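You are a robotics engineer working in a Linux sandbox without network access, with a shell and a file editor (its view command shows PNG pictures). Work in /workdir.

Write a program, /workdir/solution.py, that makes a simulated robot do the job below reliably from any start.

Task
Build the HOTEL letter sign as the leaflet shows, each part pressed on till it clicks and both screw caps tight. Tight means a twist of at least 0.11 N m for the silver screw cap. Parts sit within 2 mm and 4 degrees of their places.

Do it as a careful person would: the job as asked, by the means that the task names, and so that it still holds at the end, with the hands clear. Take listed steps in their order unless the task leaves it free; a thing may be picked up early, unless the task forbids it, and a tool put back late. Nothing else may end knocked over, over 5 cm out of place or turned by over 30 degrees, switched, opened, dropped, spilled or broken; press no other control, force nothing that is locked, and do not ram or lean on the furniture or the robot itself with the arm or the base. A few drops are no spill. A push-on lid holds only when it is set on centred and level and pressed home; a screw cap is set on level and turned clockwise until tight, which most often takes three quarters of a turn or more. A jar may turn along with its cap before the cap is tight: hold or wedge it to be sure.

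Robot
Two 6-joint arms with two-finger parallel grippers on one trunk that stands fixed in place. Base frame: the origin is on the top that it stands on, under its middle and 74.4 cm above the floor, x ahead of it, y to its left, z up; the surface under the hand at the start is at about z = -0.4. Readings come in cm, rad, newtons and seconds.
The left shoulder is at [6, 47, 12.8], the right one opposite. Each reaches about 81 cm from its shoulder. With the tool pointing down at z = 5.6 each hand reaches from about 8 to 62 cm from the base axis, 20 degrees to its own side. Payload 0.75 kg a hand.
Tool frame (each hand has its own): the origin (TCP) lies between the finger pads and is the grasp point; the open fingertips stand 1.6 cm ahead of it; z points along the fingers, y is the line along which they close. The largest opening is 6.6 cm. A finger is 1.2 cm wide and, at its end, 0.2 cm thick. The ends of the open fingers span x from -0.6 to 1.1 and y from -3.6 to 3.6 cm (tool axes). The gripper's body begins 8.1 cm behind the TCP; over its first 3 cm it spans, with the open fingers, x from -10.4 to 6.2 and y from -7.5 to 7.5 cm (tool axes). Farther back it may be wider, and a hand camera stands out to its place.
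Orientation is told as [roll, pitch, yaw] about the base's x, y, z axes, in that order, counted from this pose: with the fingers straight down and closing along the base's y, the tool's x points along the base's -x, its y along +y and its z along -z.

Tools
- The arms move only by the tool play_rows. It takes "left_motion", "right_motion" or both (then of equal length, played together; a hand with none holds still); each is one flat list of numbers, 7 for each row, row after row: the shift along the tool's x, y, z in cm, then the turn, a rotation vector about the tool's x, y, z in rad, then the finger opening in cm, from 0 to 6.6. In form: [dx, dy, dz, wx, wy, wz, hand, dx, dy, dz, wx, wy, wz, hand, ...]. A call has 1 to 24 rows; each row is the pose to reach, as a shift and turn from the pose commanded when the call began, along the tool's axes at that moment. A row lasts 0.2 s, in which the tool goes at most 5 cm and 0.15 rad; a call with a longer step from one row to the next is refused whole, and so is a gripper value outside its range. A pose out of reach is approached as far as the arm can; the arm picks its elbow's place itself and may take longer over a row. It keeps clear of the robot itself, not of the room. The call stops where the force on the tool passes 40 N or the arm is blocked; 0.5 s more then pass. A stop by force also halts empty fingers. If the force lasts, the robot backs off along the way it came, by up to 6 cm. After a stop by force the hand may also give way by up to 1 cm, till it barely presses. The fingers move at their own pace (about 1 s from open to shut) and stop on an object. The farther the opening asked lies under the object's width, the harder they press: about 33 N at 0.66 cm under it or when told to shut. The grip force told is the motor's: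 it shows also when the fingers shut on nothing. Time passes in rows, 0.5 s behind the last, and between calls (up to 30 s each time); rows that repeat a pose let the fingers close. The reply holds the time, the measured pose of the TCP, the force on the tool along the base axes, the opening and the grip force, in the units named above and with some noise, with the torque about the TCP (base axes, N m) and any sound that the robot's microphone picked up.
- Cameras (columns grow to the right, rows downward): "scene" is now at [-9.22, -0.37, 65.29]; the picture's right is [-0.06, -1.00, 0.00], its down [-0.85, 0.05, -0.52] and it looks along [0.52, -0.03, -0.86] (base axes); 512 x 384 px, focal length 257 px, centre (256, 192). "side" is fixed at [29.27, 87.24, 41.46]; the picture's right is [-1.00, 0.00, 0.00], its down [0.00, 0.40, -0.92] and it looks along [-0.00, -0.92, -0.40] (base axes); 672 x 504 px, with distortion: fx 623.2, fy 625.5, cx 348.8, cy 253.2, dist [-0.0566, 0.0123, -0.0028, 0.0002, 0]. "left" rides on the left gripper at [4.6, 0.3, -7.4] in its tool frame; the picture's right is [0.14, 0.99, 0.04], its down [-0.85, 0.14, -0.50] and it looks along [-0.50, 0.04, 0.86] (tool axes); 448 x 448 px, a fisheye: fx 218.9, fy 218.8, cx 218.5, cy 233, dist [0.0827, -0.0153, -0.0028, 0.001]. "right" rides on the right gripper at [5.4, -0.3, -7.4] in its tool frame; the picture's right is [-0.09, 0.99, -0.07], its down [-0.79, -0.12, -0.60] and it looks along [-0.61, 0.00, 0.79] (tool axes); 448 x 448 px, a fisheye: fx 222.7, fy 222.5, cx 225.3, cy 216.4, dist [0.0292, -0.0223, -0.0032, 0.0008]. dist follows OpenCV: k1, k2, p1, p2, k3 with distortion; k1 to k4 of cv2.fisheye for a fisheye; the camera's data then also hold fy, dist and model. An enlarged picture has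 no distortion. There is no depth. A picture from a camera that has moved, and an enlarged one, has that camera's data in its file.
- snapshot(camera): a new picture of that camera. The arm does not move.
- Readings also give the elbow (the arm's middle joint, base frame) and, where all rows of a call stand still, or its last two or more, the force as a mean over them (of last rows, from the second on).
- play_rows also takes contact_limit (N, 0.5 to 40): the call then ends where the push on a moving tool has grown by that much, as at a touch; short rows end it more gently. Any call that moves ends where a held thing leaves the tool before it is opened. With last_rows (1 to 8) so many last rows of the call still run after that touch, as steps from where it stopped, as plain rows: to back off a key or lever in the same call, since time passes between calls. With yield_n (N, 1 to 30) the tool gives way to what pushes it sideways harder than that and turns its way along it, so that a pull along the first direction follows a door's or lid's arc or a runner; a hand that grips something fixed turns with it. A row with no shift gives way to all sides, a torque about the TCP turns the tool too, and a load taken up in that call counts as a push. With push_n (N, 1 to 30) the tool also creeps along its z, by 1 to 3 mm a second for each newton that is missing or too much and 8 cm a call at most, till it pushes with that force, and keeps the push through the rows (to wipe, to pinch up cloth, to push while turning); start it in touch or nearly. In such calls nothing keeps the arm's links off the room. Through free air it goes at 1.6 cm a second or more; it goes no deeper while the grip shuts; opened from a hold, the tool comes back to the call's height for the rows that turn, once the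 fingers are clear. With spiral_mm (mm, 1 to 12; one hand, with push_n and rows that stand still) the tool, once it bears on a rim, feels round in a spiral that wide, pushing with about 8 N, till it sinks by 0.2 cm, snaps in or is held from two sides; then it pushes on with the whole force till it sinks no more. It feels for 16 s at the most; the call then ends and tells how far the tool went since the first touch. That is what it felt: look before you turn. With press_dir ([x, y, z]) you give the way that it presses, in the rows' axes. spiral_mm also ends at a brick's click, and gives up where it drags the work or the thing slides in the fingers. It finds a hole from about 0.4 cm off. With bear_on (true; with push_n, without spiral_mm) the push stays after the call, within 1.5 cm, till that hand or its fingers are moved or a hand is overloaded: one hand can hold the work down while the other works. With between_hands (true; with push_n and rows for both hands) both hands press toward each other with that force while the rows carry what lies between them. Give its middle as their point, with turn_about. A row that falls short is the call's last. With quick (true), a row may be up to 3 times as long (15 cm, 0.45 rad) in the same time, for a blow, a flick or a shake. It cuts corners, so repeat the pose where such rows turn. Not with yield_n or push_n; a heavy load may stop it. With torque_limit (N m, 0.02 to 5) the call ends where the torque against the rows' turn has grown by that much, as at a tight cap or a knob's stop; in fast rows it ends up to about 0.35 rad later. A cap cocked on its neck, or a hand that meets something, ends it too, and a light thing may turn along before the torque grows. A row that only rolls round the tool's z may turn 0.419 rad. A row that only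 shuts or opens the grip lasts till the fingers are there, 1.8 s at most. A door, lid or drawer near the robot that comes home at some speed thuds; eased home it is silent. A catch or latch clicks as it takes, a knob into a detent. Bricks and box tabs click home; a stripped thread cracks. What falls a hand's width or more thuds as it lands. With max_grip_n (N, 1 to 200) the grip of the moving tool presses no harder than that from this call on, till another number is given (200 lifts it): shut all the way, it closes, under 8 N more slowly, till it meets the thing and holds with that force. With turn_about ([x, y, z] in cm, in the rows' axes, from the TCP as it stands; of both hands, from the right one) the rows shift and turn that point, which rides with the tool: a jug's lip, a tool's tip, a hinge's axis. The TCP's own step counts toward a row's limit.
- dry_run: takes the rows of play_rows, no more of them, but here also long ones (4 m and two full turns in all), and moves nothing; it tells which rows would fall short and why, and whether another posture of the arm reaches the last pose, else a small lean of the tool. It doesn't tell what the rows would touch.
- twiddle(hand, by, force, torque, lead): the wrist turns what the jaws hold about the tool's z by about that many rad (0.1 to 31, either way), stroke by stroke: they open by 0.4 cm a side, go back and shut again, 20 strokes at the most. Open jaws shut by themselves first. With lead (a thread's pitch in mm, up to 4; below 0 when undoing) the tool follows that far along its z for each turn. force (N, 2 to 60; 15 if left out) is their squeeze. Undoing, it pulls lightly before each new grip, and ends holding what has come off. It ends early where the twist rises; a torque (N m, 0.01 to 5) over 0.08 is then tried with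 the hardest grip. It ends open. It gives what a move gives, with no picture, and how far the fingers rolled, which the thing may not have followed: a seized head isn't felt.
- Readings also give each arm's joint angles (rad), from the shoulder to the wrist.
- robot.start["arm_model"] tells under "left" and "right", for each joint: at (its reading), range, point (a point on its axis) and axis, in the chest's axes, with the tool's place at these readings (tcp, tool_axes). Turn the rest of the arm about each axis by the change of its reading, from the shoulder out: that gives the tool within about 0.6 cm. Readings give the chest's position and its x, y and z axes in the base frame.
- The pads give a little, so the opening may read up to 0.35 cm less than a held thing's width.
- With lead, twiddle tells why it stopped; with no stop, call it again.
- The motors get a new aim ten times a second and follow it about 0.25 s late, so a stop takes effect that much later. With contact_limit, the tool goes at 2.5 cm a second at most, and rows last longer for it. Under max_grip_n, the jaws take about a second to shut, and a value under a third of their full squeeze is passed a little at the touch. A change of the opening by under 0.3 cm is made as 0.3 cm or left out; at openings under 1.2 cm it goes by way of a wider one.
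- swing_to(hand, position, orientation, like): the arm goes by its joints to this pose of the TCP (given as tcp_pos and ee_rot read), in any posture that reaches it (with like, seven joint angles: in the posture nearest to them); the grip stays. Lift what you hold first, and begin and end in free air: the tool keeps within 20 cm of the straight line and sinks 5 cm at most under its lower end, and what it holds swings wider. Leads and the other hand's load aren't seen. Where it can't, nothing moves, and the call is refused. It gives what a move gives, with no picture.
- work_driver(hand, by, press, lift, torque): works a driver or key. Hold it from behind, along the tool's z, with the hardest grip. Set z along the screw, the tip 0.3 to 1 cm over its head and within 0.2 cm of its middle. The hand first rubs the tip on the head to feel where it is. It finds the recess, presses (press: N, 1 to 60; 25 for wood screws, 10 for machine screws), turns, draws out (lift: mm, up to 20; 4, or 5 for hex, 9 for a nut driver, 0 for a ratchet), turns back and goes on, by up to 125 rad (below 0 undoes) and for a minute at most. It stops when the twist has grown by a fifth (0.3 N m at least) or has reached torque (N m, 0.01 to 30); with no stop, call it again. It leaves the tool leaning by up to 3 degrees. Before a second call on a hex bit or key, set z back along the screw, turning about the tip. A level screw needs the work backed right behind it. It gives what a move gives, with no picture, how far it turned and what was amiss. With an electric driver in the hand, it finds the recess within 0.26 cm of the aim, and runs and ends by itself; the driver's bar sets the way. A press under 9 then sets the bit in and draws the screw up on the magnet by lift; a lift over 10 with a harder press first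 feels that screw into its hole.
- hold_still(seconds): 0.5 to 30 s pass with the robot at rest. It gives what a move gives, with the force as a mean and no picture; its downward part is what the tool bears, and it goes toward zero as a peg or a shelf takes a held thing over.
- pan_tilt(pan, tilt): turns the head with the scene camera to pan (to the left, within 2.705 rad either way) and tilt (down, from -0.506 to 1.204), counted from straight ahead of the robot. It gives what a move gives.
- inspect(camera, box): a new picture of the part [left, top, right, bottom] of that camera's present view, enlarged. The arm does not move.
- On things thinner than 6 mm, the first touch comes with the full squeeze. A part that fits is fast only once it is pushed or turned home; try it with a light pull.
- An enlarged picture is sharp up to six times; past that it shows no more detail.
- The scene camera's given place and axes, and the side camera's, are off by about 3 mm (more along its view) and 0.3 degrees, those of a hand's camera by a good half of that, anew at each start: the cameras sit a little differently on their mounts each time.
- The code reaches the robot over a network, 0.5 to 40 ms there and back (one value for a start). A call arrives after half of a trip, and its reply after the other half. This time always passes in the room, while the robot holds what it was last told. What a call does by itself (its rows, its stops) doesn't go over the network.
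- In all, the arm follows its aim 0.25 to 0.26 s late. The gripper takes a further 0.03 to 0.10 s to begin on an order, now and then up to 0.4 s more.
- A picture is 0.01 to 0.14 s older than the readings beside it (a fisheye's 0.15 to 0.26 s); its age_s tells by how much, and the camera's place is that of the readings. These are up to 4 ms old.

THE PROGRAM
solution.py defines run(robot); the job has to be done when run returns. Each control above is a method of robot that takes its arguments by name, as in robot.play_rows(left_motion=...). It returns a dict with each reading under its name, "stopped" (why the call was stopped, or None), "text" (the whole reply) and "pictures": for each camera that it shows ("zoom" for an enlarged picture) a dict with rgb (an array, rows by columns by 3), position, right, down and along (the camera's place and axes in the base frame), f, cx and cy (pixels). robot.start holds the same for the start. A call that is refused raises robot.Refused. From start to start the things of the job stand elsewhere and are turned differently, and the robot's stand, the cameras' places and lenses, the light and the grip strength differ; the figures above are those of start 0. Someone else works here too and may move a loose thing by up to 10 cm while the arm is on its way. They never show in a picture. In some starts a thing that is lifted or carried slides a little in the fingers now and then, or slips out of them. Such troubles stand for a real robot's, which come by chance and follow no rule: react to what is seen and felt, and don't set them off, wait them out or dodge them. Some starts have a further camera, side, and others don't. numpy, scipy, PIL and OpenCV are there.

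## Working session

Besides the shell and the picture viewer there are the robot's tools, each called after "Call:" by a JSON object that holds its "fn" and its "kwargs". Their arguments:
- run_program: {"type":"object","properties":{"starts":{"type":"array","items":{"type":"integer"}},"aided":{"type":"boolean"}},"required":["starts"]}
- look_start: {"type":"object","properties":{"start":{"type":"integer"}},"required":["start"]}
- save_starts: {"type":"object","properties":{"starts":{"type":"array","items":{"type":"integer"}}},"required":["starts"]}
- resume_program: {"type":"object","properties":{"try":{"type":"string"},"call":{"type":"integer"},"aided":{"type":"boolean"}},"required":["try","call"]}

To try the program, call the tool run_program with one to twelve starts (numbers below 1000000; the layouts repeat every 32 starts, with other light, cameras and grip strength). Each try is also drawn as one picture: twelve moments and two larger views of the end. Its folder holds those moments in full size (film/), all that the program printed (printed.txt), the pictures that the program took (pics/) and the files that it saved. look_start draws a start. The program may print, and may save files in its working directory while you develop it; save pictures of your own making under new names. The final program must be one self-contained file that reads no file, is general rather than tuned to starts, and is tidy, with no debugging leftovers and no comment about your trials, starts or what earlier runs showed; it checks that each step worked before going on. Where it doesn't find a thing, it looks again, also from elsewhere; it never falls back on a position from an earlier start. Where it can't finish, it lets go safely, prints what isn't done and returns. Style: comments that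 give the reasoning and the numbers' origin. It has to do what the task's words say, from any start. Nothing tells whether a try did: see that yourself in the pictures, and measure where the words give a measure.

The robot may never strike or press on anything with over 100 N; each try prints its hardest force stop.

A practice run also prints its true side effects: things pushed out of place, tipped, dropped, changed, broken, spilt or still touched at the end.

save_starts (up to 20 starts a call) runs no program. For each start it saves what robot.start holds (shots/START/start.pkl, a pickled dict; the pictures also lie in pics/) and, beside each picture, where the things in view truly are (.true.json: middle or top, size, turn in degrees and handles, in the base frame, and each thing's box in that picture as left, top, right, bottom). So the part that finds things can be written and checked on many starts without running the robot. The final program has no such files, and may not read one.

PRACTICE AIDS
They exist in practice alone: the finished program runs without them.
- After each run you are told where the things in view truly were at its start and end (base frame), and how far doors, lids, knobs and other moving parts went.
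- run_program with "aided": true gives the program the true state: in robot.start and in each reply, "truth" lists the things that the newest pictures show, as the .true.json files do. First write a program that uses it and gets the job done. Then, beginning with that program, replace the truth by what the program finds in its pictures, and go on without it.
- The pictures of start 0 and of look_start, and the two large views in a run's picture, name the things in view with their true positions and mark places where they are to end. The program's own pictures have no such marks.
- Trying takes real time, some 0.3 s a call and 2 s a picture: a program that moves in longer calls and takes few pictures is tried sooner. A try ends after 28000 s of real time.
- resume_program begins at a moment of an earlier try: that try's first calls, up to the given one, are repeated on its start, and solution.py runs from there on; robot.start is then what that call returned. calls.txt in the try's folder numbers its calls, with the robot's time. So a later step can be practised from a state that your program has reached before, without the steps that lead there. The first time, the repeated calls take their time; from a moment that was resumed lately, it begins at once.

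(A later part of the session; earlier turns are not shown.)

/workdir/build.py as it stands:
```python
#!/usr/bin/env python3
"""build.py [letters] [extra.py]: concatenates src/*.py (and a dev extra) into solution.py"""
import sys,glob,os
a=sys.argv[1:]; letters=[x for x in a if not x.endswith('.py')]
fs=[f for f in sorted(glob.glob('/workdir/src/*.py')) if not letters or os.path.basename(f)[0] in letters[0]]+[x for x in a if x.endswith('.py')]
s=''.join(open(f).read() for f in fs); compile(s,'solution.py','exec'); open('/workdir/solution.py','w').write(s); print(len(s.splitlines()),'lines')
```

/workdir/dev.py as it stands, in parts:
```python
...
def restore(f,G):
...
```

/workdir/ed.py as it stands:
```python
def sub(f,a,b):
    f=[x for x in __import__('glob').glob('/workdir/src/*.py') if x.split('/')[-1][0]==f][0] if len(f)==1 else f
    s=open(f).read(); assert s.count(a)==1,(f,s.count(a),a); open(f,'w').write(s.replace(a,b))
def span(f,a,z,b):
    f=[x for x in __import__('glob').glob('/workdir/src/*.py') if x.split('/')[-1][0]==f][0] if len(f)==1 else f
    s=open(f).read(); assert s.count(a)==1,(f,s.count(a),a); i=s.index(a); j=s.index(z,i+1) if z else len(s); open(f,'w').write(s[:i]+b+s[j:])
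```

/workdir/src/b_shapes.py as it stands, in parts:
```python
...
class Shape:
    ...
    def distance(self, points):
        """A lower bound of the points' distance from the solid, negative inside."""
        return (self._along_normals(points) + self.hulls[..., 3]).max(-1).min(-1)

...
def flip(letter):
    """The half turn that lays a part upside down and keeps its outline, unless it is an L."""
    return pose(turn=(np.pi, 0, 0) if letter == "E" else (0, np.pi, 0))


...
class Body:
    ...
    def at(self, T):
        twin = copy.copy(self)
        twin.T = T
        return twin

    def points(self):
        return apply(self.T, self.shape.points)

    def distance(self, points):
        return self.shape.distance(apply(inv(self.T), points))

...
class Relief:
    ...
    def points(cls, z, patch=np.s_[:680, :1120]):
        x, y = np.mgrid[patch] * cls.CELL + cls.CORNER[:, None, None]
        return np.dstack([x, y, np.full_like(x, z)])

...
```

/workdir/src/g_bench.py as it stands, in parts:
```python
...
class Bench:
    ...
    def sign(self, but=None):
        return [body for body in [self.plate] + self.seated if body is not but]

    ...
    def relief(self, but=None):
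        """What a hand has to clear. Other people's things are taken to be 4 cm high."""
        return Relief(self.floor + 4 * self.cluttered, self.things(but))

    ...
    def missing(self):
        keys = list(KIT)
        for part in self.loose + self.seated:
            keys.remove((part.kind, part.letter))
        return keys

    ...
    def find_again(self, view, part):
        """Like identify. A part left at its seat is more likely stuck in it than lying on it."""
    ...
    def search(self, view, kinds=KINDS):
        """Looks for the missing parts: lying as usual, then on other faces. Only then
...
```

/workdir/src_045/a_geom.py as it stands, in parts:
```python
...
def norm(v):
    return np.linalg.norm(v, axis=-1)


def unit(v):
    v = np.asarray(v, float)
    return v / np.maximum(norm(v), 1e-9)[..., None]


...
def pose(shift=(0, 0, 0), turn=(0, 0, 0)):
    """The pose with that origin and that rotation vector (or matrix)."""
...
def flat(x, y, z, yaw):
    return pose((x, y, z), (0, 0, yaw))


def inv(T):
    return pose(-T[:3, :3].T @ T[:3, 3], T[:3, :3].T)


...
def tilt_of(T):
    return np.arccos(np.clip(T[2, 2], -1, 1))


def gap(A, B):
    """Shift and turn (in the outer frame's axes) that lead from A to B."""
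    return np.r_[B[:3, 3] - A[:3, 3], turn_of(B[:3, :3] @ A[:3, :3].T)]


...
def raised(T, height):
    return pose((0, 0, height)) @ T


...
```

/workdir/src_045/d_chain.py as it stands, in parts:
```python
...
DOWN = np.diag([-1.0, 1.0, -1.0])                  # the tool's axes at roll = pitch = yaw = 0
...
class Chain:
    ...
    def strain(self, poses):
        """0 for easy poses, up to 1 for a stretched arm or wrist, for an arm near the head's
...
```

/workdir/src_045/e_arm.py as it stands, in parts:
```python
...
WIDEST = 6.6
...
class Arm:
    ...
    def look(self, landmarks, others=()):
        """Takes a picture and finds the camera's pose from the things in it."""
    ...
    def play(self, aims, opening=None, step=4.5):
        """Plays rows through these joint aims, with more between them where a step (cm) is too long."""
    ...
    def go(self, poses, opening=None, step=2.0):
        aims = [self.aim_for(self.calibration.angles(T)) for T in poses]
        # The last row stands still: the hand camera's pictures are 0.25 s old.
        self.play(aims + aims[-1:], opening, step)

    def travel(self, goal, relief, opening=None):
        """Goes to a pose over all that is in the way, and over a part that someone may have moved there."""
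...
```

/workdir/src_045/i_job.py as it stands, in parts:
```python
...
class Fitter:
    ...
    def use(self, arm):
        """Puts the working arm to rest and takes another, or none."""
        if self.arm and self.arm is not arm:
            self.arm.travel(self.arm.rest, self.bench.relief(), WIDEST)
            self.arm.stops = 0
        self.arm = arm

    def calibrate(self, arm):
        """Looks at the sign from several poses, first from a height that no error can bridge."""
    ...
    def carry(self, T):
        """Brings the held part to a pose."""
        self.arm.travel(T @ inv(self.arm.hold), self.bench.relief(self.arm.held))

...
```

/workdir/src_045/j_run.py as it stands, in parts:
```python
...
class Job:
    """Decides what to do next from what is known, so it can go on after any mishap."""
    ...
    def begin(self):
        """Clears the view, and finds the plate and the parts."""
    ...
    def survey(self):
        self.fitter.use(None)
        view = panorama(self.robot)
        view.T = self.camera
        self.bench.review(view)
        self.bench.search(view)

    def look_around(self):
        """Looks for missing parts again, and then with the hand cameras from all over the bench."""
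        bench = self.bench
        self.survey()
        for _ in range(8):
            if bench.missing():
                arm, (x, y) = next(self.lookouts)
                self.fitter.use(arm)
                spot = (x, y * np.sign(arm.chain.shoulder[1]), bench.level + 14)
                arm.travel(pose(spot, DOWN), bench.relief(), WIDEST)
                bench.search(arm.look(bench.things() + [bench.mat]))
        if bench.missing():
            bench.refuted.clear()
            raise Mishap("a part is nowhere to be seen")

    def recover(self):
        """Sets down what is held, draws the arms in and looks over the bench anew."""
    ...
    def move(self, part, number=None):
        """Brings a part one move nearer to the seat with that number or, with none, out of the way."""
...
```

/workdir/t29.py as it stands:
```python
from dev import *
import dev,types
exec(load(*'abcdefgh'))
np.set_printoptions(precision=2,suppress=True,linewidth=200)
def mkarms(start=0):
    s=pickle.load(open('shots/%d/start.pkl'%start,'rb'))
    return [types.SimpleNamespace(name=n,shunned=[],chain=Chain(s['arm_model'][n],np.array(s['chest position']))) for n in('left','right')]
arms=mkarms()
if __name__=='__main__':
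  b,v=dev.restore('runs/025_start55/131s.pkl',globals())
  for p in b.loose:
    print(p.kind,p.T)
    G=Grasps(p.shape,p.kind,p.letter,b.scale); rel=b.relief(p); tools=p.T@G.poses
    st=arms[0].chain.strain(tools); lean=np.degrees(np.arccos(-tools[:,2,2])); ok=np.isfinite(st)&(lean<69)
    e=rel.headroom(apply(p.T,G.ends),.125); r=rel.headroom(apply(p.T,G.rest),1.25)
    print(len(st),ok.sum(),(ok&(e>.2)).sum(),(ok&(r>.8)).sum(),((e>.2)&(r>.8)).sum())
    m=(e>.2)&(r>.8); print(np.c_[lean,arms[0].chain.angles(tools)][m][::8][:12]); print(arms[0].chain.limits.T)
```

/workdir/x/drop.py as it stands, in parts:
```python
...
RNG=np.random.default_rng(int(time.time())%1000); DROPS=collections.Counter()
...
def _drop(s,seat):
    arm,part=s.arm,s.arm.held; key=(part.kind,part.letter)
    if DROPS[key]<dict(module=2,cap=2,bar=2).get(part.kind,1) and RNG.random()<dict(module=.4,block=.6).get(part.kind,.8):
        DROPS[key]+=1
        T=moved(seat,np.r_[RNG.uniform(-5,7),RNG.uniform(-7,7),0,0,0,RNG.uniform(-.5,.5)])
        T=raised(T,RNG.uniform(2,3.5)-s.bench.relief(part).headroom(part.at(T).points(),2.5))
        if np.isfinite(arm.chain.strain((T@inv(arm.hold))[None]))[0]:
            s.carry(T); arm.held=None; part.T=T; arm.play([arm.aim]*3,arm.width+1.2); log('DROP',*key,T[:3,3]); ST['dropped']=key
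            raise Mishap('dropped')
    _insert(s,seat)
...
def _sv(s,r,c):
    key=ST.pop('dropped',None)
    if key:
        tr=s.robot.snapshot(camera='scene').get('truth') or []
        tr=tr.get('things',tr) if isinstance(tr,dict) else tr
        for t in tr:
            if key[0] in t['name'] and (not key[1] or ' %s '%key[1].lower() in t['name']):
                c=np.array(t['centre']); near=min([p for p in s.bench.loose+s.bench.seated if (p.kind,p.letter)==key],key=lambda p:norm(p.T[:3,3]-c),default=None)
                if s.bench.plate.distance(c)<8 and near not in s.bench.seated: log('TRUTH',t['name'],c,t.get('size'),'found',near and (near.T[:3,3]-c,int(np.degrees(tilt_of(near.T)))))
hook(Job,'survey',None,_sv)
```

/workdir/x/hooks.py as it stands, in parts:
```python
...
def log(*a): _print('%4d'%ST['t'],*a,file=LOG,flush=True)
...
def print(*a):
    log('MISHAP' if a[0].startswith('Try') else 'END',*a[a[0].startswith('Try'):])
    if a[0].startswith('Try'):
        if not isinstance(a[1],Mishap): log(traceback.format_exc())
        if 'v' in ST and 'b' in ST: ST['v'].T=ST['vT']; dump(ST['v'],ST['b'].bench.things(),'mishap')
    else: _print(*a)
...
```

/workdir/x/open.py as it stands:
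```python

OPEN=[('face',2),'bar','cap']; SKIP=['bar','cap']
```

```bash
cd /workdir && d=$(ls -d runs/* | tail -1); echo $d; grep -v "push\|hold " $d/log.txt | cut -c1-150 | head -60
```

```text
runs/051_start2012
1627 Traceback (most recent call last):
  File "solution.py", line 2473, in run
    try: _run(robot)
         ~~~~^^^^^^^
  File "solution.py", line 2368, in run
    job, trouble = Job(robot), False
                   ~~~^^^^^^^
  File "solution.py", line 2200, in __init__
    self.arms = [Arm(self.robot, "left"), Arm(self.robot, "right")]
                 ~~~^^^^^^^^^^^^^^^^^^^^
  File "solution.py", line 904, in __init__
    self.calibration = Calibration(self.chain, mount, np.array(start["pictures"]["scene"]["position"]))
                                                               ~~~~~~~~~~~~~~~~~^^^^^^^^^
KeyError: 'scene'
```

```bash
cd /workdir && sed -i 's|awk -v t=$2 .*|awk -v t=$2 '"'"'$2>=t \&\& $3=="inspect" \&\& p~/snapshot/{print p; exit} {p=$0}'"'"' runs/$1/calls.txt|' res && ./res 050_start2012 1618 "[('face',2),'bar','cap']" "['bar','cap']"
```

```text
2489 lines
```

```bash
cd /workdir && sed -i 's/\$3=="inspect"/$4=="inspect"/' res && ./res 050_start2012 1618 "[('face',2),'bar','cap']" "['bar','cap']"
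```

```text
2489 lines
936 1626.1 s snapshot
```

Call:
{"fn": "resume_program", "kwargs": {"try": "050_start2012", "call": 936}}

```text
start 2012: the program ran to its end; ended at 1780 s after 103 calls; force stops 0; side effects: none; picture: runs/052_start2012/film.png
truly, at the start (base frame, cm): grey light module middle [46.9, 36.1, 1.1], turned -109.0 degrees; grey light module middle [47.3, 31.1, 1.3], turned -74.0 degrees; grey light module middle [49.2, 23.0, 1.1], turned -178.0 degrees; grey light module middle [51.2, 8.9, 1.1], turned 125.0 degrees; grey light module middle [49.6, 4.6, 1.1], turned 45.0 degrees; white letter h block middle [37.2, 39.3, 1.9], turned -132.0 degrees; white letter o block middle [43.1, 7.8, 1.9], turned -67.0 degrees; white letter t block middle [41.1, 17.0, 1.9], turned 26.0 degrees; white letter e block middle [45.5, 48.4, 1.5], turned -155.0 degrees; white letter l block middle [38.6, 30.2, 1.9], turned -80.0 degrees; yellow letter h face middle [42.8, -0.6, 1.0], turned -76.0 degrees; yellow letter o face middle [42.8, -11.7, 1.0], turned -84.0 degrees; yellow letter t face middle [50.1, -27.5, 1.0], turned -30.0 degrees; yellow letter e face middle [27.8, -25.2, 1.0], turned -96.0 degrees; yellow letter l face middle [43.8, -19.6, 1.0], turned 92.0 degrees; red light bar middle [53.4, -10.6, 1.4], turned 87.0 degrees
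truly, at the end (base frame, cm): white letter h block middle [28.2, 20.1, 3.1], turned 97.0 degrees; white letter o block middle [29.1, 12.6, 3.1], turned -82.0 degrees; white letter t block middle [30.0, 5.0, 3.1], turned -83.0 degrees; white letter e block middle [30.9, -2.6, 3.1], turned -84.0 degrees; white letter l block middle [31.8, -10.2, 3.1], turned -82.0 degrees; yellow letter h face middle [28.2, 20.1, 4.4], turned -83.0 degrees; yellow letter o face middle [29.1, 12.6, 4.4], turned 98.0 degrees; yellow letter t face middle [30.0, 5.0, 4.4], turned -84.0 degrees; yellow letter e face middle [30.9, -2.6, 4.4], turned -83.0 degrees; yellow letter l face middle [31.8, -10.2, 4.4], turned -82.0 degrees; red light bar middle [53.5, -10.6, 1.4], turned 87.0 degrees; silver screw cap middle [16.4, 18.8, 0.4], turned -16.0 degrees; silver screw cap middle [20.3, 35.1, 1.3], turned -11.0 degrees; green t-shirt middle [37.5, -49.6, 2.9], its own corners (two of the hem, then the upper outer ends) [[29.7, -51.0, -0.2], [36.8, -49.3, -0.2], [43.6, -58.8, -0.2], [31.2, -42.7, -0.2]], the middle of its top edge [46.1, -50.8, 0.2], 21% lying open; badges middle [35.9, -76.4, 1.2], turned 4.0 degrees
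The sign is built.
```

```bash
cd /workdir && d=$(ls -d runs/* | tail -1); echo $d; grep -v "push\|hold " $d/log.txt | cut -c1-150 | head -60
```

```text
runs/052_start2012
1629 #1 SURVEY missing [] scale 0.979 [28.29  4.74  1.5 ]
1650 calibrated left #4 look 0.85/499 [-0.18 -0.45 -0.14]
1664 calibrated right #7 look 0.90/589 [-0.02  0.04 -0.01]
1664 MOVE face T left [14.99  0.28  0.09] -> [47.88 31.55  4.34] stage lean 30 60 w 1.86 cost 19.9 wall 46
1673    #8 look 0.88/984 [-0.01 -0.04  0.07] part 0.76 [ 0.05  0.02 -0.   -0.    0.   -0.  ] 
1682    #9 look 0.83/511 [-0.02  0.11  0.14] took True 0.99 w 1.74 miss [-0.    0.    0.01]
1696    lower   [-4.4  1.3  6.9]
1699 MOVE face T left [47.89 31.78  4.34] -> [38.09 30.1   0.91] stage lean 60 30 w 1.86 cost 5.5 wall 77
1707    #11 look 0.90/138 [-0.12 -0.09 -0.14] part 0.84 [ 0.05  0.26  0.02  0.   -0.   -0.01] 
1716    #12 look 0.92/34 [-0.02  0.01 -0.02] took True 0.97 w 1.74 miss [-0.08  0.1  -0.01]
1727    lower   [-2.  -0.3  6.6]
1730 MOVE face T left [38.02 30.13  0.91] -> [29.65  4.9   4.14] seat lean 0 0 w 1.86 cost 0.2 wall 102
1732    #14 look 0.96/305 [-0.14  0.   -0.08] part 0.96 [-0.05 -0.13  0.02 -0.   -0.   -0.01] 
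1741    #15 look 0.91/183 [-0.03  0.01 -0.09] took True 0.94 w 1.74 miss [-0.01  0.09  0.04]
1757    lower [-0.06  0.08  0.55  0.    0.    0.  ] [-0.03  0.01  0.09 -0.    0.01  0.  ] [-1.7  1.9  3.9]
1765    #18 look 0.87/1239 [ 0.11 -0.02 -0.  ] STANDS 1.00 [-0.02 -0.03  0.19 -0.04  0.01 -0.  ]
1770    lower   [-2.1  3.2  9.5]
1772    HEARD snap None [ 1.  -2.7 24.3]
1779 #19 SURVEY missing [] scale 0.979 [28.29  4.74  1.49]
1779 END The sign is built.
```

```bash
cd /workdir && cat > x/flip.py <<'E'

_rwu=right_way_up
def right_way_up(view,part,holes,others):
    if ST.get('blind'): return part.T
    T=_rwu(view,part,holes,others)
    if T is not part.T or T[2,2]<.5: log('   HOLES',part.kind,part.letter,'flipped' if T is not part.T else 'kept','%.2f'%ST['last'].score,'z %.2f'%T[2,2],T[:3,3])
    return T
def run(robot):
    job=Job(robot); job.begin(); b=job.bench
    for a in job.arms: job.fitter.calibrate(a)
    global seats_of
    keys=KEYS
    for key in keys:
        try:
            log('==== TEST',key); P=[p for p in b.loose if (p.kind,p.letter)==key]; P.sort(key=lambda p:p.T[1,3]); part=P[0]; home=part.T
            seats_of=lambda *a:[home]
            for blind in (1,0):
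                ST['blind']=blind
                if blind: part.T=part.T@flip(part.letter)
                else: b.loose.remove(part); job.survey()
                for n in range(9):
                    try:
                        P=[p for p in b.loose if (p.kind,p.letter)==key]
                        if key in b.missing(): job.look_around(); continue
                        part=min(P,key=lambda p:norm((p.T-part.T)[:3,3]))
                        if tilt_of(part.T)<.3:
                            job.survey(); part=min([p for p in b.loose if (p.kind,p.letter)==key],key=lambda p:norm((p.T-part.T)[:3,3]))
                            if tilt_of(part.T)<.3: log('UPRIGHT',key,blind,n); break
                        job.move(part,0)
                    except Mishap as m: print('Trying',m); job.recover()
        except Exception: log(traceback.format_exc())
    job.fitter.use(None)
E
echo "
KEYS=[('cap',''),('block','H'),('face','O'),('block','E'),('face','E'),('face','H'),('block','O'),('block','T'),('cap','')]" > x/open.py; ./build.py x/hooks.py x/open.py x/flip.py
```

```text
2508 lines
```

Call:
{"fn": "run_program", "kwargs": {"starts": [2059], "aided": true}}

```text
start 2059: the program ran to its end; ended at 323 s after 416 calls; force stops 0; side effects: none; picture: runs/053_start2059/film.png
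truly, at the start (base frame, cm): grey light module middle [39.6, 31.6, 0.1], turned 160.0 degrees; grey light module middle [50.1, 12.2, 1.1], turned 71.0 degrees; grey light module middle [50.5, 7.2, 1.1], turned -56.0 degrees; grey light module middle [51.5, -13.3, 0.9], turned -110.0 degrees; grey light module middle [49.9, -5.5, 1.1], turned 41.0 degrees; white letter h block middle [43.6, -0.5, 1.6], turned 76.0 degrees; white letter o block middle [42.3, -9.0, 1.6], turned 165.0 degrees; white letter t block middle [53.4, 30.1, 0.8], turned -63.0 degrees; white letter e block middle [43.7, 8.3, 1.6], turned 87.0 degrees; white letter l block middle [44.4, 17.5, 1.6], turned 20.0 degrees; yellow letter h face middle [42.1, -16.9, 0.8], turned 89.0 degrees; yellow letter o face middle [47.1, -41.4, 0.8], turned 26.0 degrees; yellow letter t face middle [24.8, -37.8, 0.8], turned 141.0 degrees; yellow letter e face middle [41.9, -24.9, 0.8], turned 76.0 degrees; yellow letter l face middle [33.0, -36.7, 0.8], turned 24.0 degrees; red light bar middle [51.4, -25.5, 1.2], turned 84.0 degrees
truly, at the end (base frame, cm): grey light module middle [39.6, 31.6, 0.1], turned 160.0 degrees; grey light module middle [50.1, 12.2, 1.1], turned 71.0 degrees; grey light module middle [50.5, 7.2, 1.1], turned -56.0 degrees; grey light module middle [51.5, -13.3, 0.9], turned -110.0 degrees; grey light module middle [49.9, -5.5, 1.1], turned 41.0 degrees; white letter h block middle [43.6, -0.5, 1.6], turned 76.0 degrees; white letter o block middle [42.3, -9.0, 1.6], turned 165.0 degrees; white letter t block middle [53.4, 30.1, 0.8], turned -63.0 degrees; white letter e block middle [43.7, 8.3, 1.6], turned 87.0 degrees; white letter l block middle [44.4, 17.5, 1.6], turned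 20.0 degrees; yellow letter h face middle [42.1, -16.9, 0.8], turned 89.0 degrees; yellow letter o face middle [47.1, -41.4, 0.8], turned 26.0 degrees; yellow letter t face middle [24.8, -37.8, 0.8], turned 141.0 degrees; yellow letter e face middle [41.3, -30.3, 0.8], turned 70.0 degrees; yellow letter l face middle [33.0, -36.7, 0.8], turned 24.0 degrees; red light bar middle [51.4, -25.5, 1.2], turned 84.0 degrees
```

```bash
cd /workdir && d=$(ls runs | tail -1); ./lg $d "MOVE|TEST|HOLES|UPRIGHT|MISHAP|Error|missing \[\(" | sed 's/ wall.*//' | cut -c1-130 | head -130
```

```text
 5 HOLES block T flipped .65 z -1.00 [41.78 -8.38 1.8]
 61 ==== TEST ('cap' '')
 61 MOVE cap left [13.74 7.76 .33] -> [8.53 21.44 .64] stage lean 40 50 w 2.00 cost 19.5
 75 UPRIGHT ('cap' '') 1 1
 75 UPRIGHT ('cap' '') 0 0
 75 ==== TEST ('block' 'H')
 75 MOVE block H left [43.36 .08 1.52] -> [14.96 -2.28 1.17] stage lean 20 20 w 5.25 cost .6
 106 UPRIGHT ('block' 'H') 1 1
 106 UPRIGHT ('block' 'H') 0 0
 106 ==== TEST ('face' 'O')
 106 MOVE face O right [46.89 -40.9 .95] -> [10.77 -14.92 3.42] stage lean 30 60 w 5.25 cost 19.4
 134 UPRIGHT ('face' 'O') 1 1
 134 UPRIGHT ('face' 'O') 0 0
 134 ==== TEST ('block' 'E')
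 134 MOVE block E left [43.46 8.8 1.51] -> [9.9 12.12 2.3] stage lean 30 60 w 1.59 cost 18.3
 161 UPRIGHT ('block' 'E') 1 1
 161 UPRIGHT ('block' 'E') 0 0
 161 ==== TEST ('face' 'E')
 161 MOVE face E right [41.69 -24.36 .95] -> [29.33 -3.06 5.26] stage lean 30 60 w 4.69 cost 19.9
 191 UPRIGHT ('face' 'E') 1 1
 191 UPRIGHT ('face' 'E') 0 0
 191 ==== TEST ('face' 'H')
 191 MOVE face H right [41.9 -16.41 .95] -> [10.77 -14.92 3.42] stage lean 30 60 w 1.78 cost 20.2
 225 UPRIGHT ('face' 'H') 1 1
 225 UPRIGHT ('face' 'H') 0 0
 225 ==== TEST ('block' 'O')
 225 MOVE block O right [42.09 -8.45 1.52] -> [11.13 -19.64 3.42] stage lean 30 60 w 5.25 cost 17.8
 254 UPRIGHT ('block' 'O') 1 1
 254 UPRIGHT ('block' 'O') 0 0
 254 ==== TEST ('block' 'T')
 254 MOVE block T left [53.1 30.57 .72] -> [36.09 18.69 4.22] stage lean 40 50 w 1.78 cost 17.3
 279 UPRIGHT ('block' 'T') 1 1
 279 UPRIGHT ('block' 'T') 0 0
 279 ==== TEST ('cap' '')
 279 MOVE cap left [13.73 7.76 .33] -> [8.53 21.44 .64] stage lean 40 50 w 2.00 cost 19.5
 310 UPRIGHT ('cap' '') 1 1
 310 UPRIGHT ('cap' '') 0 0
```

```bash
cd /workdir && ./seg 053_start2059 60 135 | cut -c1-150
```

```text
 61 calibrated right #7 look .90/1073 [-.02 -.01 -.04]
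 61 ==== TEST ('cap' '')
 61 MOVE cap left [13.74 7.76 .33] -> [8.53 21.44 .64] stage lean 40 50 w 2.00 cost 19.5 wall 98
 70 #8 look .97/462 [-.01 -.07 .12] part 1.00 [-.05 -.04 .06 -0 3.14 -0] 
 70 #8 look .97/462 [-.01 -.07 .12] took False 1.00/1.00 w 6.61 miss [-.05 -1.32 6.97]
 75 #9 SURVEY missing [] scale .938 [29.03 -8.13 1.51]
 75 UPRIGHT ('cap' '') 1 1
 75 #10 SURVEY missing [] scale .938 [29.04 -8.13 1.51]
 75 #11 SURVEY missing [] scale .938 [29.04 -8.13 1.51]
 75 UPRIGHT ('cap' '') 0 0
 75 ==== TEST ('block' 'H')
 75 MOVE block H left [43.36 .08 1.52] -> [14.96 -2.28 1.17] stage lean 20 20 w 5.25 cost .6 wall 144
 100 #12 look .92/813 [-0 -.07 .23] part .98 [.05 -.02 -.06 3.05 -.74 .01] 
 100 #12 look .92/813 [-0 -.07 .23] took False .97/0.98 w 6.61 miss [-1.62 .23 8.02]
 106 #13 SURVEY missing [] scale .938 [29.03 -8.13 1.51]
 106 UPRIGHT ('block' 'H') 1 1
 106 #14 SURVEY missing [] scale .938 [29.04 -8.13 1.51]
 106 #15 SURVEY missing [] scale .938 [29.04 -8.13 1.51]
 106 UPRIGHT ('block' 'H') 0 0
 106 ==== TEST ('face' 'O')
 106 MOVE face O right [46.89 -40.9 .95] -> [10.77 -14.92 3.42] stage lean 30 60 w 5.25 cost 19.4 wall 189
 129 #16 look .89/615 [-.14 -.12 -.05] part .99 [.01 -.02 -.03 1.36 -2.82 -.01] 
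 129 #16 look .89/615 [-.14 -.12 -.05] took False 1.00/0.99 w 6.61 miss [-.41 .88 7.64]
 134 #17 SURVEY missing [] scale .938 [29.04 -8.13 1.5]
 134 UPRIGHT ('face' 'O') 1 1
 134 #18 SURVEY missing [] scale .938 [29.04 -8.13 1.5]
 134 #19 SURVEY missing [] scale .938 [29.04 -8.13 1.5]
 134 UPRIGHT ('face' 'O') 0 0
 134 ==== TEST ('block' 'E')
 134 MOVE block E left [43.46 8.8 1.51] -> [9.9 12.12 2.3] stage lean 30 60 w 1.59 cost 18.3 wall 232
```

```bash
cd /workdir && echo "Bench.free_seats=lambda s,p:[]" >> x/flip.py; ./build.py x/hooks.py x/open.py x/flip.py
```

```text
2509 lines
```

Call:
{"fn": "run_program", "kwargs": {"starts": [2059], "aided": true}}

```text
start 2059: the program ran to its end; ended at 1753 s after 1171 calls; force stops 0; side effects: none; picture: runs/054_start2059/film.png
truly, at the start (base frame, cm): grey light module middle [39.6, 31.6, 0.1], turned 160.0 degrees; grey light module middle [50.1, 12.2, 1.1], turned 71.0 degrees; grey light module middle [50.5, 7.2, 1.1], turned -56.0 degrees; grey light module middle [51.5, -13.3, 0.9], turned -110.0 degrees; grey light module middle [49.9, -5.5, 1.1], turned 41.0 degrees; white letter h block middle [43.6, -0.5, 1.6], turned 76.0 degrees; white letter o block middle [42.3, -9.0, 1.6], turned 165.0 degrees; white letter t block middle [53.4, 30.1, 0.8], turned -63.0 degrees; white letter e block middle [43.7, 8.3, 1.6], turned 87.0 degrees; white letter l block middle [44.4, 17.5, 1.6], turned 20.0 degrees; yellow letter h face middle [42.1, -16.9, 0.8], turned 89.0 degrees; yellow letter o face middle [47.1, -41.4, 0.8], turned 26.0 degrees; yellow letter t face middle [24.8, -37.8, 0.8], turned 141.0 degrees; yellow letter e face middle [41.9, -24.9, 0.8], turned 76.0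 degrees; yellow letter l face middle [33.0, -36.7, 0.8], turned 24.0 degrees; red light bar middle [51.4, -25.5, 1.2], turned 84.0 degrees
truly, at the end (base frame, cm): grey light module middle [39.6, 31.6, 0.1], turned 160.0 degrees; grey light module middle [50.1, 12.2, 1.1], turned 71.0 degrees; grey light module middle [50.5, 7.2, 1.1], turned -56.0 degrees; grey light module middle [51.5, -13.3, 0.9], turned -115.0 degrees; grey light module middle [49.9, -5.5, 1.1], turned 41.0 degrees; white letter h block middle [16.0, -4.4, 0.8], turned 159.0 degrees; white letter o block middle [41.7, -7.4, 1.6], turned -160.0 degrees; white letter t block middle [43.0, 5.7, 1.6], turned -93.0 degrees; white letter e block middle [25.5, 10.9, 3.5], turned 75.0 degrees; white letter l block middle [44.4, 17.7, 1.6], turned 18.0 degrees; yellow letter h face middle [8.9, -15.5, 0.0], turned 57.0 degrees; yellow letter o face middle [13.1, -27.5, 0.0], turned 10.0 degrees; yellow letter t face middle [24.8, -37.8, 0.8], turned 141.0 degrees; yellow letter e face middle [43.4, -34.6, 0.8], turned 60.0 degrees; yellow letter l face middle [33.0, -36.7, 0.8], turned 24.0 degrees; red light bar middle [51.4, -25.5, 1.2], turned 84.0 degrees
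```

```bash
cd /workdir && d=$(ls runs | tail -1); ./lg $d "MOVE|TEST|HOLES|UPRIGHT|MISHAP|Error|missing \[\(" | sed 's/ wall.*//;s/stage //' | cut -c1-130 | head -150
```

```text
 5 HOLES block T flipped .60 z -1.00 [41.79 -8.37 1.8]
 61 ==== TEST ('cap' '')
 61 MOVE cap left [13.71 7.77 .33] -> [8.53 21.44 .64] lean 40 50 w 2.00 cost 19.5
 93 MOVE cap left [8.49 21.52 .67] -> [30.31 10.52 2.2] lean 50 40 w 2.00 cost 5.8
 103 MOVE cap left [8.87 21.86 .69] -> [30.31 10.52 2.2] lean 50 40 w 2.00 cost 5.9
 132 UPRIGHT ('cap' '') 1 3
 132 HOLES cap flipped 1.00 z -1.00 [30.34 10.38 2.15]
 132 MOVE cap left [30.34 10.38 2.15] -> [27.53 9.65 2.47] lean 40 51 w 2.00 cost 18.7
 152 HOLES cap kept .54 z -1.00 [30.25 10.34 2.21]
 163 MISHAP stopped in row 5 (left hand): the held thing left the tool; the commanded pose is now the measured one
 173 HOLES cap kept 1.00 z -1.00 [30.67 10.35 2.22]
 173 MOVE cap left [30.67 10.35 2.22] -> [27.53 9.65 2.47] lean 40 51 w 2.00 cost 18.7
 187 HOLES cap kept .40 z -1.00 [30.62 10.32 2.22]
 209 MOVE cap left [27.46 9.71 2.5] -> [48.25 19.7 1.17] lean 51 40 w 2.00 cost 5.2
 220 HOLES cap kept .15 z -.00 [27.43 9.73 2.5]
 245 UPRIGHT ('cap' '') 0 3
 245 ==== TEST ('block' 'H')
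 245 MOVE block H left [43.35 .09 1.51] -> [8.35 18.16 1.17] lean 20 20 w 5.26 cost .5
 280 MOVE block H left [8.32 18.54 .7] -> [17.11 13.13 1.17] lean 0 0 w 5.26 cost .1
 309 MOVE block H left [17.04 13.53 .7] -> [14.71 1.85 1.17] lean 0 0 w 5.26 cost .1
 330 MOVE block H right [14.56 2.25 .7] -> [13.39 -13.79 1.17] lean 0 0 w 5.26 cost .1
 365 MOVE block H right [13.4 -13.94 .7] -> [8.67 -22.2 1.17] lean 0 0 w 5.26 cost .1
 395 MOVE block H right [8.74 -22.64 .7] -> [39.25 -34.03 1.97] lean 0 0 w 5.26 cost .1
 422 MOVE block H right [39.28 -34.06 1.5] -> [15.63 4.43 1.17] lean 0 0 w 5.26 cost .1
 452 MOVE block H right [15.59 4.37 .7] -> [8.98 -16.55 1.17] lean 0 0 w 5.26 cost .1
 478 MOVE block H right [9.08 -16.9 .7] -> [15.84 -3.74 1.17] lean 0 0 w 5.26 cost .1
 513 UPRIGHT ('block' 'H') 0 0
 513 ==== TEST ('face' 'O')
 513 MOVE face O right [46.97 -40.95 .95] -> [11.13 -19.64 3.42] lean 30 60 w 5.26 cost 19.4
 555 MOVE face O right [11.36 -19.81 3.42] -> [12.66 -26.99 .14] lean 60 30 w 5.26 cost 6.1
 595 UPRIGHT ('face' 'O') 1 2
 595 HOLES face O flipped 1.00 z -1.00 [12.78 -27.14 .16]
 595 MOVE face O right [12.78 -27.14 .16] -> [11.13 -19.64 3.42] lean 30 60 w 5.26 cost 19.4
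 610 HOLES face O kept 1.00 z -1.00 [12.77 -27.17 .14]
 634 MOVE face O right [11.36 -19.81 3.42] -> [12.66 -26.99 .14] lean 60 30 w 5.26 cost 6.1
 644 HOLES face O kept .03 z -.00 [11.38 -20 3.44]
 674 UPRIGHT ('face' 'O') 0 2
 674 ==== TEST ('block' 'E')
 674 MOVE block E left [43.43 8.82 1.51] -> [9.9 12.12 2.3] lean 30 60 w 1.60 cost 18.3
 698 MISHAP stopped in row 6 (left hand): the held thing left the tool; the commanded pose is now the measured one
 705 MOVE block E left [41.54 11.19 1.44] -> [9.9 12.12 2.3] lean 30 60 w 1.60 cost 18.4
 732 MISHAP stopped in row 12 (left hand): the held thing left the tool; the commanded pose is now the measured one
 739 MOVE block E left [21.76 14.46 2] -> [43.43 8.82 1.51] seat lean 21 0 w 4.69 cost .7
 763 MISHAP stopped in row 7 (left hand): the held thing left the tool; the commanded pose is now the measured one
 770 UPRIGHT ('block' 'E') 1 3
 770 UPRIGHT ('block' 'E') 0 0
 770 ==== TEST ('face' 'E')
 770 MOVE face E right [41.73 -24.38 .95] -> [39.15 -32.51 4.22] lean 30 60 w 4.69 cost 19.7
 829 MISHAP the fingers don't get round the part
 838 MOVE face E right [41.74 -24.38 .95] -> [29.67 -26.06 4.13] lean 30 60 w 1.60 cost 20.3
 869 MOVE face E right [29.65 -26.03 4.13] -> [44.17 -31.86 .94] lean 60 30 w 1.60 cost 6.2
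 907 UPRIGHT ('face' 'E') 1 3
 907 HOLES face E flipped 1.00 z -1.00 [44.14 -31.97 .96]
 907 MOVE face E right [44.14 -31.97 .96] -> [39.15 -32.51 4.22] lean 30 60 w 4.69 cost 19.6
 922 HOLES face E kept .85 z -1.00 [44.13 -31.99 .95]
 946 MOVE face E right [39.1 -32.62 4.22] -> [43.44 -33.98 .94] lean 60 30 w 4.69 cost 6.2
 955 HOLES face E kept .06 z -.00 [39.12 -32.62 4.23]
 983 UPRIGHT ('face' 'E') 0 2
 983 ==== TEST ('face' 'H')
 983 MOVE face H right [41.92 -16.39 .95] -> [10.77 -14.92 3.42] lean 30 60 w 1.78 cost 20.3
1019 MOVE face H right [10.68 -14.99 3.42] -> [9.43 -12.64 .14] lean 60 30 w 5.26 cost 6.0
1063 UPRIGHT ('face' 'H') 1 2
1063 HOLES face H flipped .93 z -1.00 [9.24 -12.78 .16]
1063 MOVE face H left [9.24 -12.78 .16] -> [23.49 31.91 3.42] lean 30 60 w 5.26 cost 19.8
1082 HOLES face H kept .90 z -1.00 [9.24 -12.75 .15]
1082 HOLES face H kept .95 z -1.00 [9.24 -12.75 .03]
1108 MOVE face H left [23.37 31.92 3.42] -> [8.62 -12.18 .14] lean 60 30 w 5.26 cost 6.3
1118 HOLES face H kept .12 z -.00 [23.28 31.95 3.43]
1130 MISHAP stopped in row 9 (left hand): the held thing left the tool; the commanded pose is now the measured one
1137 HOLES face H flipped .92 z -1.00 [13.16 22.11 .15]
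1137 MOVE face H left [13.16 22.11 .15] -> [10.77 -14.92 3.42] lean 30 60 w 1.78 cost 20.9
1155 HOLES face H kept .74 z -1.00 [13.22 22.13 .16]
1179 MOVE face H right [10.77 -14.86 3.42] -> [9.43 -12.64 .14] lean 60 30 w 5.26 cost 6.0
1190 HOLES face H kept .10 z -.00 [10.82 -14.81 3.44]
1215 MISHAP the fingers don't get round the part
1223 HOLES face H kept .98 z .00 [10.83 -14.8 3.43]
1223 MOVE face H right [10.83 -14.8 3.43] -> [8.59 -14.82 .14] lean 60 30 w 5.26 cost 7.0
1237 HOLES face H kept .89 z .00 [10.85 -14.82 3.43]
1237 HOLES face H kept .90 z .00 [10.82 -14.81 3.37]
1271 UPRIGHT ('face' 'H') 0 5
1271 ==== TEST ('block' 'O')
1271 MOVE block O left [42.11 -8.44 1.51] -> [39.81 8.86 4.22] lean 50 40 w 5.26 cost 18.2
1311 MOVE block O left [39.85 9.04 4.22] -> [39.75 -1.29 1.5] lean 40 50 w 5.26 cost 5.2
1346 UPRIGHT ('block' 'O') 1 2
1346 HOLES block O flipped 1.00 z -1.00 [40.17 -1.18 1.52]
1346 MOVE block O right [40.17 -1.18 1.52] -> [38.86 -22.78 4.22] lean 30 60 w 5.26 cost 18.0
1364 HOLES block O kept .82 z -1.00 [39.87 -1.01 1.51]
1364 HOLES block O kept .98 z -1.00 [39.88 -1.15 1.89]
1393 MOVE block O right [38.75 -22.94 4.22] -> [41.45 -6.52 1.5] lean 40 50 w 5.26 cost 4.8
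1398 HOLES block O kept 1.00 z .00 [38.84 -23.16 4.24]
1412 MISHAP stopped in row 6 (right hand): the held thing left the tool; the commanded pose is now the measured one
1419 HOLES block O kept .07 z -.00 [38.53 -23.12 4.23]
1419 MOVE block O right [38.53 -23.12 4.23] -> [41.45 -6.52 1.5] lean 40 50 w 5.26 cost 5.2
1429 HOLES block O kept 1.00 z .00 [38.55 -23.14 4.23]
1455 UPRIGHT ('block' 'O') 0 3
1455 ==== TEST ('block' 'T')
1455 MOVE block T left [53.01 30.55 .73] -> [36.09 18.69 4.22] lean 40 50 w 1.78 cost 17.2
1490 MOVE block T left [35.97 18.74 4.22] -> [9.93 26.53 .7] lean 50 40 w 1.78 cost 4.7
1523 UPRIGHT ('block' 'T') 1 2
1523 HOLES block T flipped .97 z -1.00 [9.97 26.76 .72]
1523 MOVE block T left [9.97 26.76 .72] -> [35.85 24.26 4.22] lean 40 50 w 1.78 cost 17.4
1542 HOLES block T kept .91 z -1.00 [9.89 26.69 .71]
1566 MOVE block T left [35.66 24.16 4.22] -> [43.02 6.31 1.5] lean 50 40 w 1.78 cost 4.6
1570 HOLES block T kept .92 z .00 [35.67 24.03 4.24]
1599 UPRIGHT ('block' 'T') 0 2
1599 ==== TEST ('cap' '')
1599 MOVE cap left [48.35 19.91 1.13] -> [14.99 23.11 .64] lean 40 51 w 2.00 cost 20.1
1640 MOVE cap left [14.75 23.28 .67] -> [16.38 22.36 .37] lean 41 50 w 2.00 cost 6.3
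1673 UPRIGHT ('cap' '') 1 2
1673 HOLES cap flipped .98 z -1.00 [16.2 22.4 .33]
1673 MOVE cap left [16.2 22.4 .33] -> [27.97 23.9 1.43] lean 40 51 w 2.00 cost 19.9
1692 HOLES cap kept .37 z -1.00 [16.2 22.49 .39]
1715 MOVE cap left [27.86 23.82 1.47] -> [48.25 19.7 1.17] lean 51 40 w 2.00 cost 5.3
1725 HOLES cap kept .06 z .00 [27.92 23.62 1.49]
1752 UPRIGHT ('cap' '') 0 2
```

```bash
cd /workdir && cat > t71.py <<'E'
# re-runs the doubtful hand-camera sights with the present code
from t29 import *
import t29,sys,re,time
n=0
for d in sorted(sum([glob.glob('runs/%s_*'%r) for r in sys.argv[2:]],[]))[int(sys.argv[1])::2]:
    key=None
    for l in open(d+'/log.txt'):
        m=re.search(r'MOVE (\w+) ([HOTEL]?) ?(left|right) \[([^\]]*)\]',l)
        if m: key=(m[1],m[2]); c=np.array(m[4].split(),float)
        m=re.search(r'#(\d+) look.* part ([.\d]+) \[([^\]]*)\]',l)
        if not(m and key): continue
        k,key=key,None
        if float(m[2])>.8: continue
        b,v=dev.restore(d+'/%03d.pkl'%int(m[1]),vars(t29))
        for p in [p for p in b.loose if (p.kind,p.letter)==k and norm(p.T[:3,3]-c)<1]:
            g,sc=b.find_again(v,p); old=np.array(m[3].split(),float); n+=1
            if norm(gap(p.T,g.T)-old)>.25 and max(sc,float(m[2]))>.5 or abs(sc-float(m[2]))>.1: print(d[5:],m[1],*k,m[2],old,'-> %.2f'%sc,gap(p.T,g.T),flush=True)
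print(n)
E
export OMP_NUM_THREADS=1 OPENBLAS_NUM_THREADS=1; (python3 t71.py 0 043 044 045 050 > o1.txt 2>&1 & python3 t71.py 1 043 044 045 050 >o2.txt 2>&1; wait); cat o1.txt o2.txt | sed 's/0\././g;s/  */ /g' | grep -v "043_start15[01]"
```

```text
043_start143 54 block E .43 [ .66 .02 -.02 .03 -.04 .02] -> 1.00 [ 1.95 .1 -.31 .03 -.22 -.02]
045_start176 176 face O .17 [ .17 -.26 1.02 .35 .75 -. ] -> .96 [-.43 -.09 .61 .78 .2 .62]
045_start176 432 face O .35 [-.1 .82 1.34 .37 .86 -.06] -> .98 [-.45 -.01 .61 .79 .2 .62]
045_start176 508 face O .14 [-.44 -.51 .92 .09 .69 -. ] -> .96 [-.42 -.1 .61 .79 .2 .62]
045_start176 656 face O .16 [ .12 -.14 .46 .35 .72 .01] -> .97 [-.43 -.09 .6 .78 .2 .62]
045_start176 676 face O .34 [-.13 .1 .92 .12 .69 -.09] -> .98 [-.44 .01 .62 .78 .2 .62]
045_start176 714 face O .20 [.44 .73 .28 .23 .84 .02] -> .99 [-.41 -.04 .61 .79 .19 .62]
050_start2019 34 module .55 [ .79 .48 -.39 .81 .89 -1.2 ] -> .27 [-.76 .14 -2.6 2.8 .74 -.83]
101
044_start165 45 module .60 [-.36 .15 .07 -.22 -.66 -.09] -> .95 [-.85 .29 .05 -.03 -.05 -.06]
050_start2027 16 module .07 [-.34 -.57 -2.08 .37 -.12 .03] -> .21 [ .32 .56 -.39 .62 -.05 .03]
050_start2027 296 cap .80 [ .04 . -. . -. -. ] -> .80 [ .04 -. -.02 -2.47 1.94 . ]
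050_start2032 188 cap .69 [-.05 -.01 -.14 .22 .45 .04] -> .78 [-.13 .05 .36 .12 -1.57 .12]
050_start2032 189 cap .72 [ . .02 .12 -.21 -.45 . ] -> .93 [-.14 .02 .5 1.61 .67 -2.61]
050_start2032 190 cap .61 [-.05 .07 -. . -. -. ] -> .79 [-.09 .02 .38 -1.27 1.15 1.22]
050_start2062 41 module .75 [-.07 .12 -. . -. .07] -> .66 [ .01 .02 -. 2.63 1.72 . ]
050_start2062 70 module .65 [ .28 -.05 -.52 -.53 -1.82 -.14] -> .64 [ .09 -.01 -.52 .15 1.24 .1 ]
050_start2062 219 cap .71 [ .17 .03 -.24 -.33 .06 . ] -> .71 [ .17 .03 -.24 -.24 -3.06 -.51]
050_start2062 256 cap .80 [ .04 . . -. -. . ] -> .80 [ .03 -. .02 -.67 3.07 -. ]
050_start2062 284 cap .76 [ .01 .02 -. -. -. -. ] -> .76 [ .01 .01 .02 -.67 3.07 . ]
050_start2062 305 cap .71 [ .01 -.06 -. -. -. -. ] -> .71 [ .01 -.07 .02 3.13 -.24 -. ]
70
```

```bash
cd /workdir && ./seg 050_start2062 455 830 | grep -E "MOVE|MISHAP|part |SURVEY" | sed 's/ wall.*//;s/look [^]]*]//;s/ scale.*//' | cut -c1-130; ./seg 050_start2032 1455 1490 | cut -c1-110;  ./seg 050_start2019 1940 2090 | grep -E "MOVE|MISHAP|part |SURVEY" | sed 's/ wall.*//;s/look [^]]*]//;s/ scale.*//' | cut -c1-130
```

```text
 460 #41  part .75 [-.07 .12 -0 0 -0 .07] [0 -1 -1 -1]
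 482 MOVE module right [29.8 -1.56 2.16] -> [29.01 -11.31 1.71] seat lean 0 0 w 1.16 cost .1
 486 #44  part .39 [.28 .01 -.06 .41 -1.52 .02] [0 0 0 -1]
 486 MISHAP the part isn't where it was
 494 #45 SURVEY missing [('module' '')]
 494 MOVE module right [28.72 -1.84 2.1] -> [32 -33.31 1.5] stage lean 40 30 w 3.87 cost 4.3
 529 #46  part .93 [-.04 -0 -0 -0 -0 0] [1 -1 0 0]
 552 MOVE module right [31.92 -33.29 1.09] -> [28.97 -11.32 1.72] seat lean 0 0 w 1.16 cost .1
 556 #49  part .82 [-.07 .24 .02 -0 0 0] [1 0 0 0]
 595 #54 SURVEY missing [('module' '')]
 628 #56 SURVEY missing []
 628 MOVE module left [38.01 19.11 3.62] -> [29.51 -8.23 2.58] stage lean 17 20 w 3.87 cost 3.4
 645 #57  part .61 [.08 -.53 -.44 .6 .06 .04] [0 -1 -1 0]
 645 MISHAP the part isn't where it was
 652 #58 SURVEY missing []
 652 MOVE module right [32.11 .99 2.1] -> [24.76 -.23 2.09] stage lean 0 0 w 1.31 cost 6.9
 682 #59  part .96 [.05 .13 -.24 -2.62 -.1 -.39] [-.02 -1 -1 0]
 682 MISHAP there is no way to grasp the module
 692 #60 SURVEY missing [('module' '')]
 692 #61 SURVEY missing [('module' '')]
 754 #63 SURVEY missing []
 754 MOVE module left [15.58 29.69 1.03] -> [24.76 -.23 2.09] stage lean 0 0 w 1.31 cost 6.9
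 771 #64  part .46 [-.16 -.56 0 -0 -0 .04] [0 0 -1 -1]
 771 MISHAP the part isn't where it was
 777 #65 SURVEY missing []
 777 MOVE module left [32.11 .99 2.1] -> [25.15 -4.06 2.09] stage lean 0 0 w 1.31 cost 6.9
 808 #66  part .85 [-.07 0 0 -0 -0 -.01] [.3 0 -.02 -1]
 829 MOVE module right [25.23 -3.78 2.09] -> [29.51 -8.23 2.58] stage lean 30 40 w 3.87 cost 4.4
1458 settle off .44
1460 lower [-2 5 1.6]
1462 push 18 [24.22 -4.07 2.58] [1.3 .2 17.7]
1463 push 24 [24.22 -4.07 2.58] [3 -4.6 26]
1464 push 29 [24.21 -4.07 2.57] [3.6 -7.2 34.3]
1465 push 0 [24.21 -3.91 2.67] [-2 4.8 -.9]
1468 #156 look .93/730 [-.02 .03 .01] STANDS .95 [-.02 -.09 .02 .03 -0 0]
1473 lower [-1.3 3.3 5.5]
1474 push 18 [24.27 -3.92 2.63] [1.2 -1 20.4]
1475 push 24 [24.27 -3.93 2.62] [1.9 -2.3 27]
1477 push 29 [24.27 -3.93 2.62] [2.8 -2.7 32.3]
1478 HEARD None stopped in row 4 (left hand): the force on the tool passed its limit at 40 N (the readings are
1478 MISHAP stopped in row 4 (left hand): the force on the tool passed its limit at 40 N (the readings are fro
1486 #157 SURVEY missing [] scale .943 [28.69 -3.67 1.5]
1486 MOVE bar right [24.17 -4.03 1.87] -> [34 0 8.49] stage lean 10 46 w 1.13 cost 7.2 wall 1793
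1944 #193 SURVEY missing []
1944 MISHAP there is no way to grasp the cap
1944 #194 SURVEY missing []
1944 MISHAP there is no way to grasp the cap
1944 #195 SURVEY missing [('cap' '')]
1944 #196 SURVEY missing [('cap' '')]
1973 #198 SURVEY missing [('cap' '')]
1985 #200 SURVEY missing [('cap' '')]
1993 #202 SURVEY missing [('cap' '')]
2002 #204 SURVEY missing []
2002 MOVE cap right [32.34 -10.27 2.53] -> [48.15 -24.05 1.43] stage lean 53 51 w 2.00 cost 21.5
2017 #205  part .17 [-0 -.02 -.02 -.12 -.02 .05] 
2017 MISHAP the part isn't where it was
2026 #206 SURVEY missing [('cap' '')]
2026 #207 SURVEY missing [('cap' '')]
2048 #209 SURVEY missing [('cap' '')]
2059 #211 SURVEY missing [('cap' '')]
2066 #213 SURVEY missing [('cap' '')]
2075 #215 SURVEY missing []
2075 MOVE cap left [29.86 14.7 5.17] -> [15.68 -1.58 .37] stage lean 0 0 w 2.00 cost 2.6
2079 #216  part .90 [.03 -.01 0 0 0 0] 
```

```bash
cd /workdir && cat > e1.py <<'E'
from ed import *
sub('j','''                spot = (x, y * np.sign(arm.chain.shoulder[1]), bench.level + 14)
                arm.travel(pose(spot, DOWN), bench.relief(), WIDEST)
''','''                spot = flat(x, y * np.sign(arm.chain.shoulder[1]), bench.level + 14, np.random.uniform(-0.5, 0.5))
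                arm.travel(spot @ pose(turn=DOWN), bench.relief(), WIDEST)
''')
E
python3 e1.py; python3 - <<'E'
s=open('/workdir/x/drop.py').read()
s=s.replace("""        T=raised(T,RNG""","""        way=(seat-part.T)[:3,3]*[1,1,0]; run=min(8,norm(way)*.5)*(RNG.random()<.7)
        if run: T=pose(way*RNG.uniform(.1,.8))@part.T
        if run and not np.isfinite(arm.chain.strain((raised(pose(unit(way)*run)@T,6)@inv(arm.hold))[None]))[0]: run=0
        T=raised(T,RNG""")
s=s.replace("part.at(T).points(),2.5))","np.vstack([part.at(pose(unit(way)*run*k)@T).points() for k in(0,.5,1)]),2.5))")
s=s.replace("s.carry(T); arm.held=None; part.T=T; arm.play([arm.aim]*3,arm.width+1.2)","s.carry(T); arm.held=None; arm.go([pose(unit(way)*run)@arm.T]*2,arm.width+1.2,4)")
s=s.replace("s.bench.plate.distance(c)<8 and near not in s.bench.seated","near not in s.bench.seated and (key[0]!='module' or norm(c-ST['at'])<10)").replace("ST['dropped']=key","ST['dropped']=key; ST['at']=T[:3,3]")
open('/workdir/x/drop.py','w').write(s)
E
cat > dr <<'E'
#!/bin/bash
for d in runs/$1_*; do echo "== $d drops $(grep -c DROP $d/log.txt)"; grep -E "TRUTH.*None|MISHAP|END N" $d/log.txt | grep -v "MISHAP dropped" | sed -e 's/yellow letter //;s/white letter //;s/grey light //;s/array//;s/; the commanded.*//' | awk '{k=$0; sub(/^ *[0-9]+ /,"",k); if(k==p){n++} else {if(n) print "      x" n+1; n=0; print}; p=k}' | cut -c1-110; done
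E
chmod +x dr; ./build.py x/hooks.py x/drop.py
```

```text
2502 lines
```

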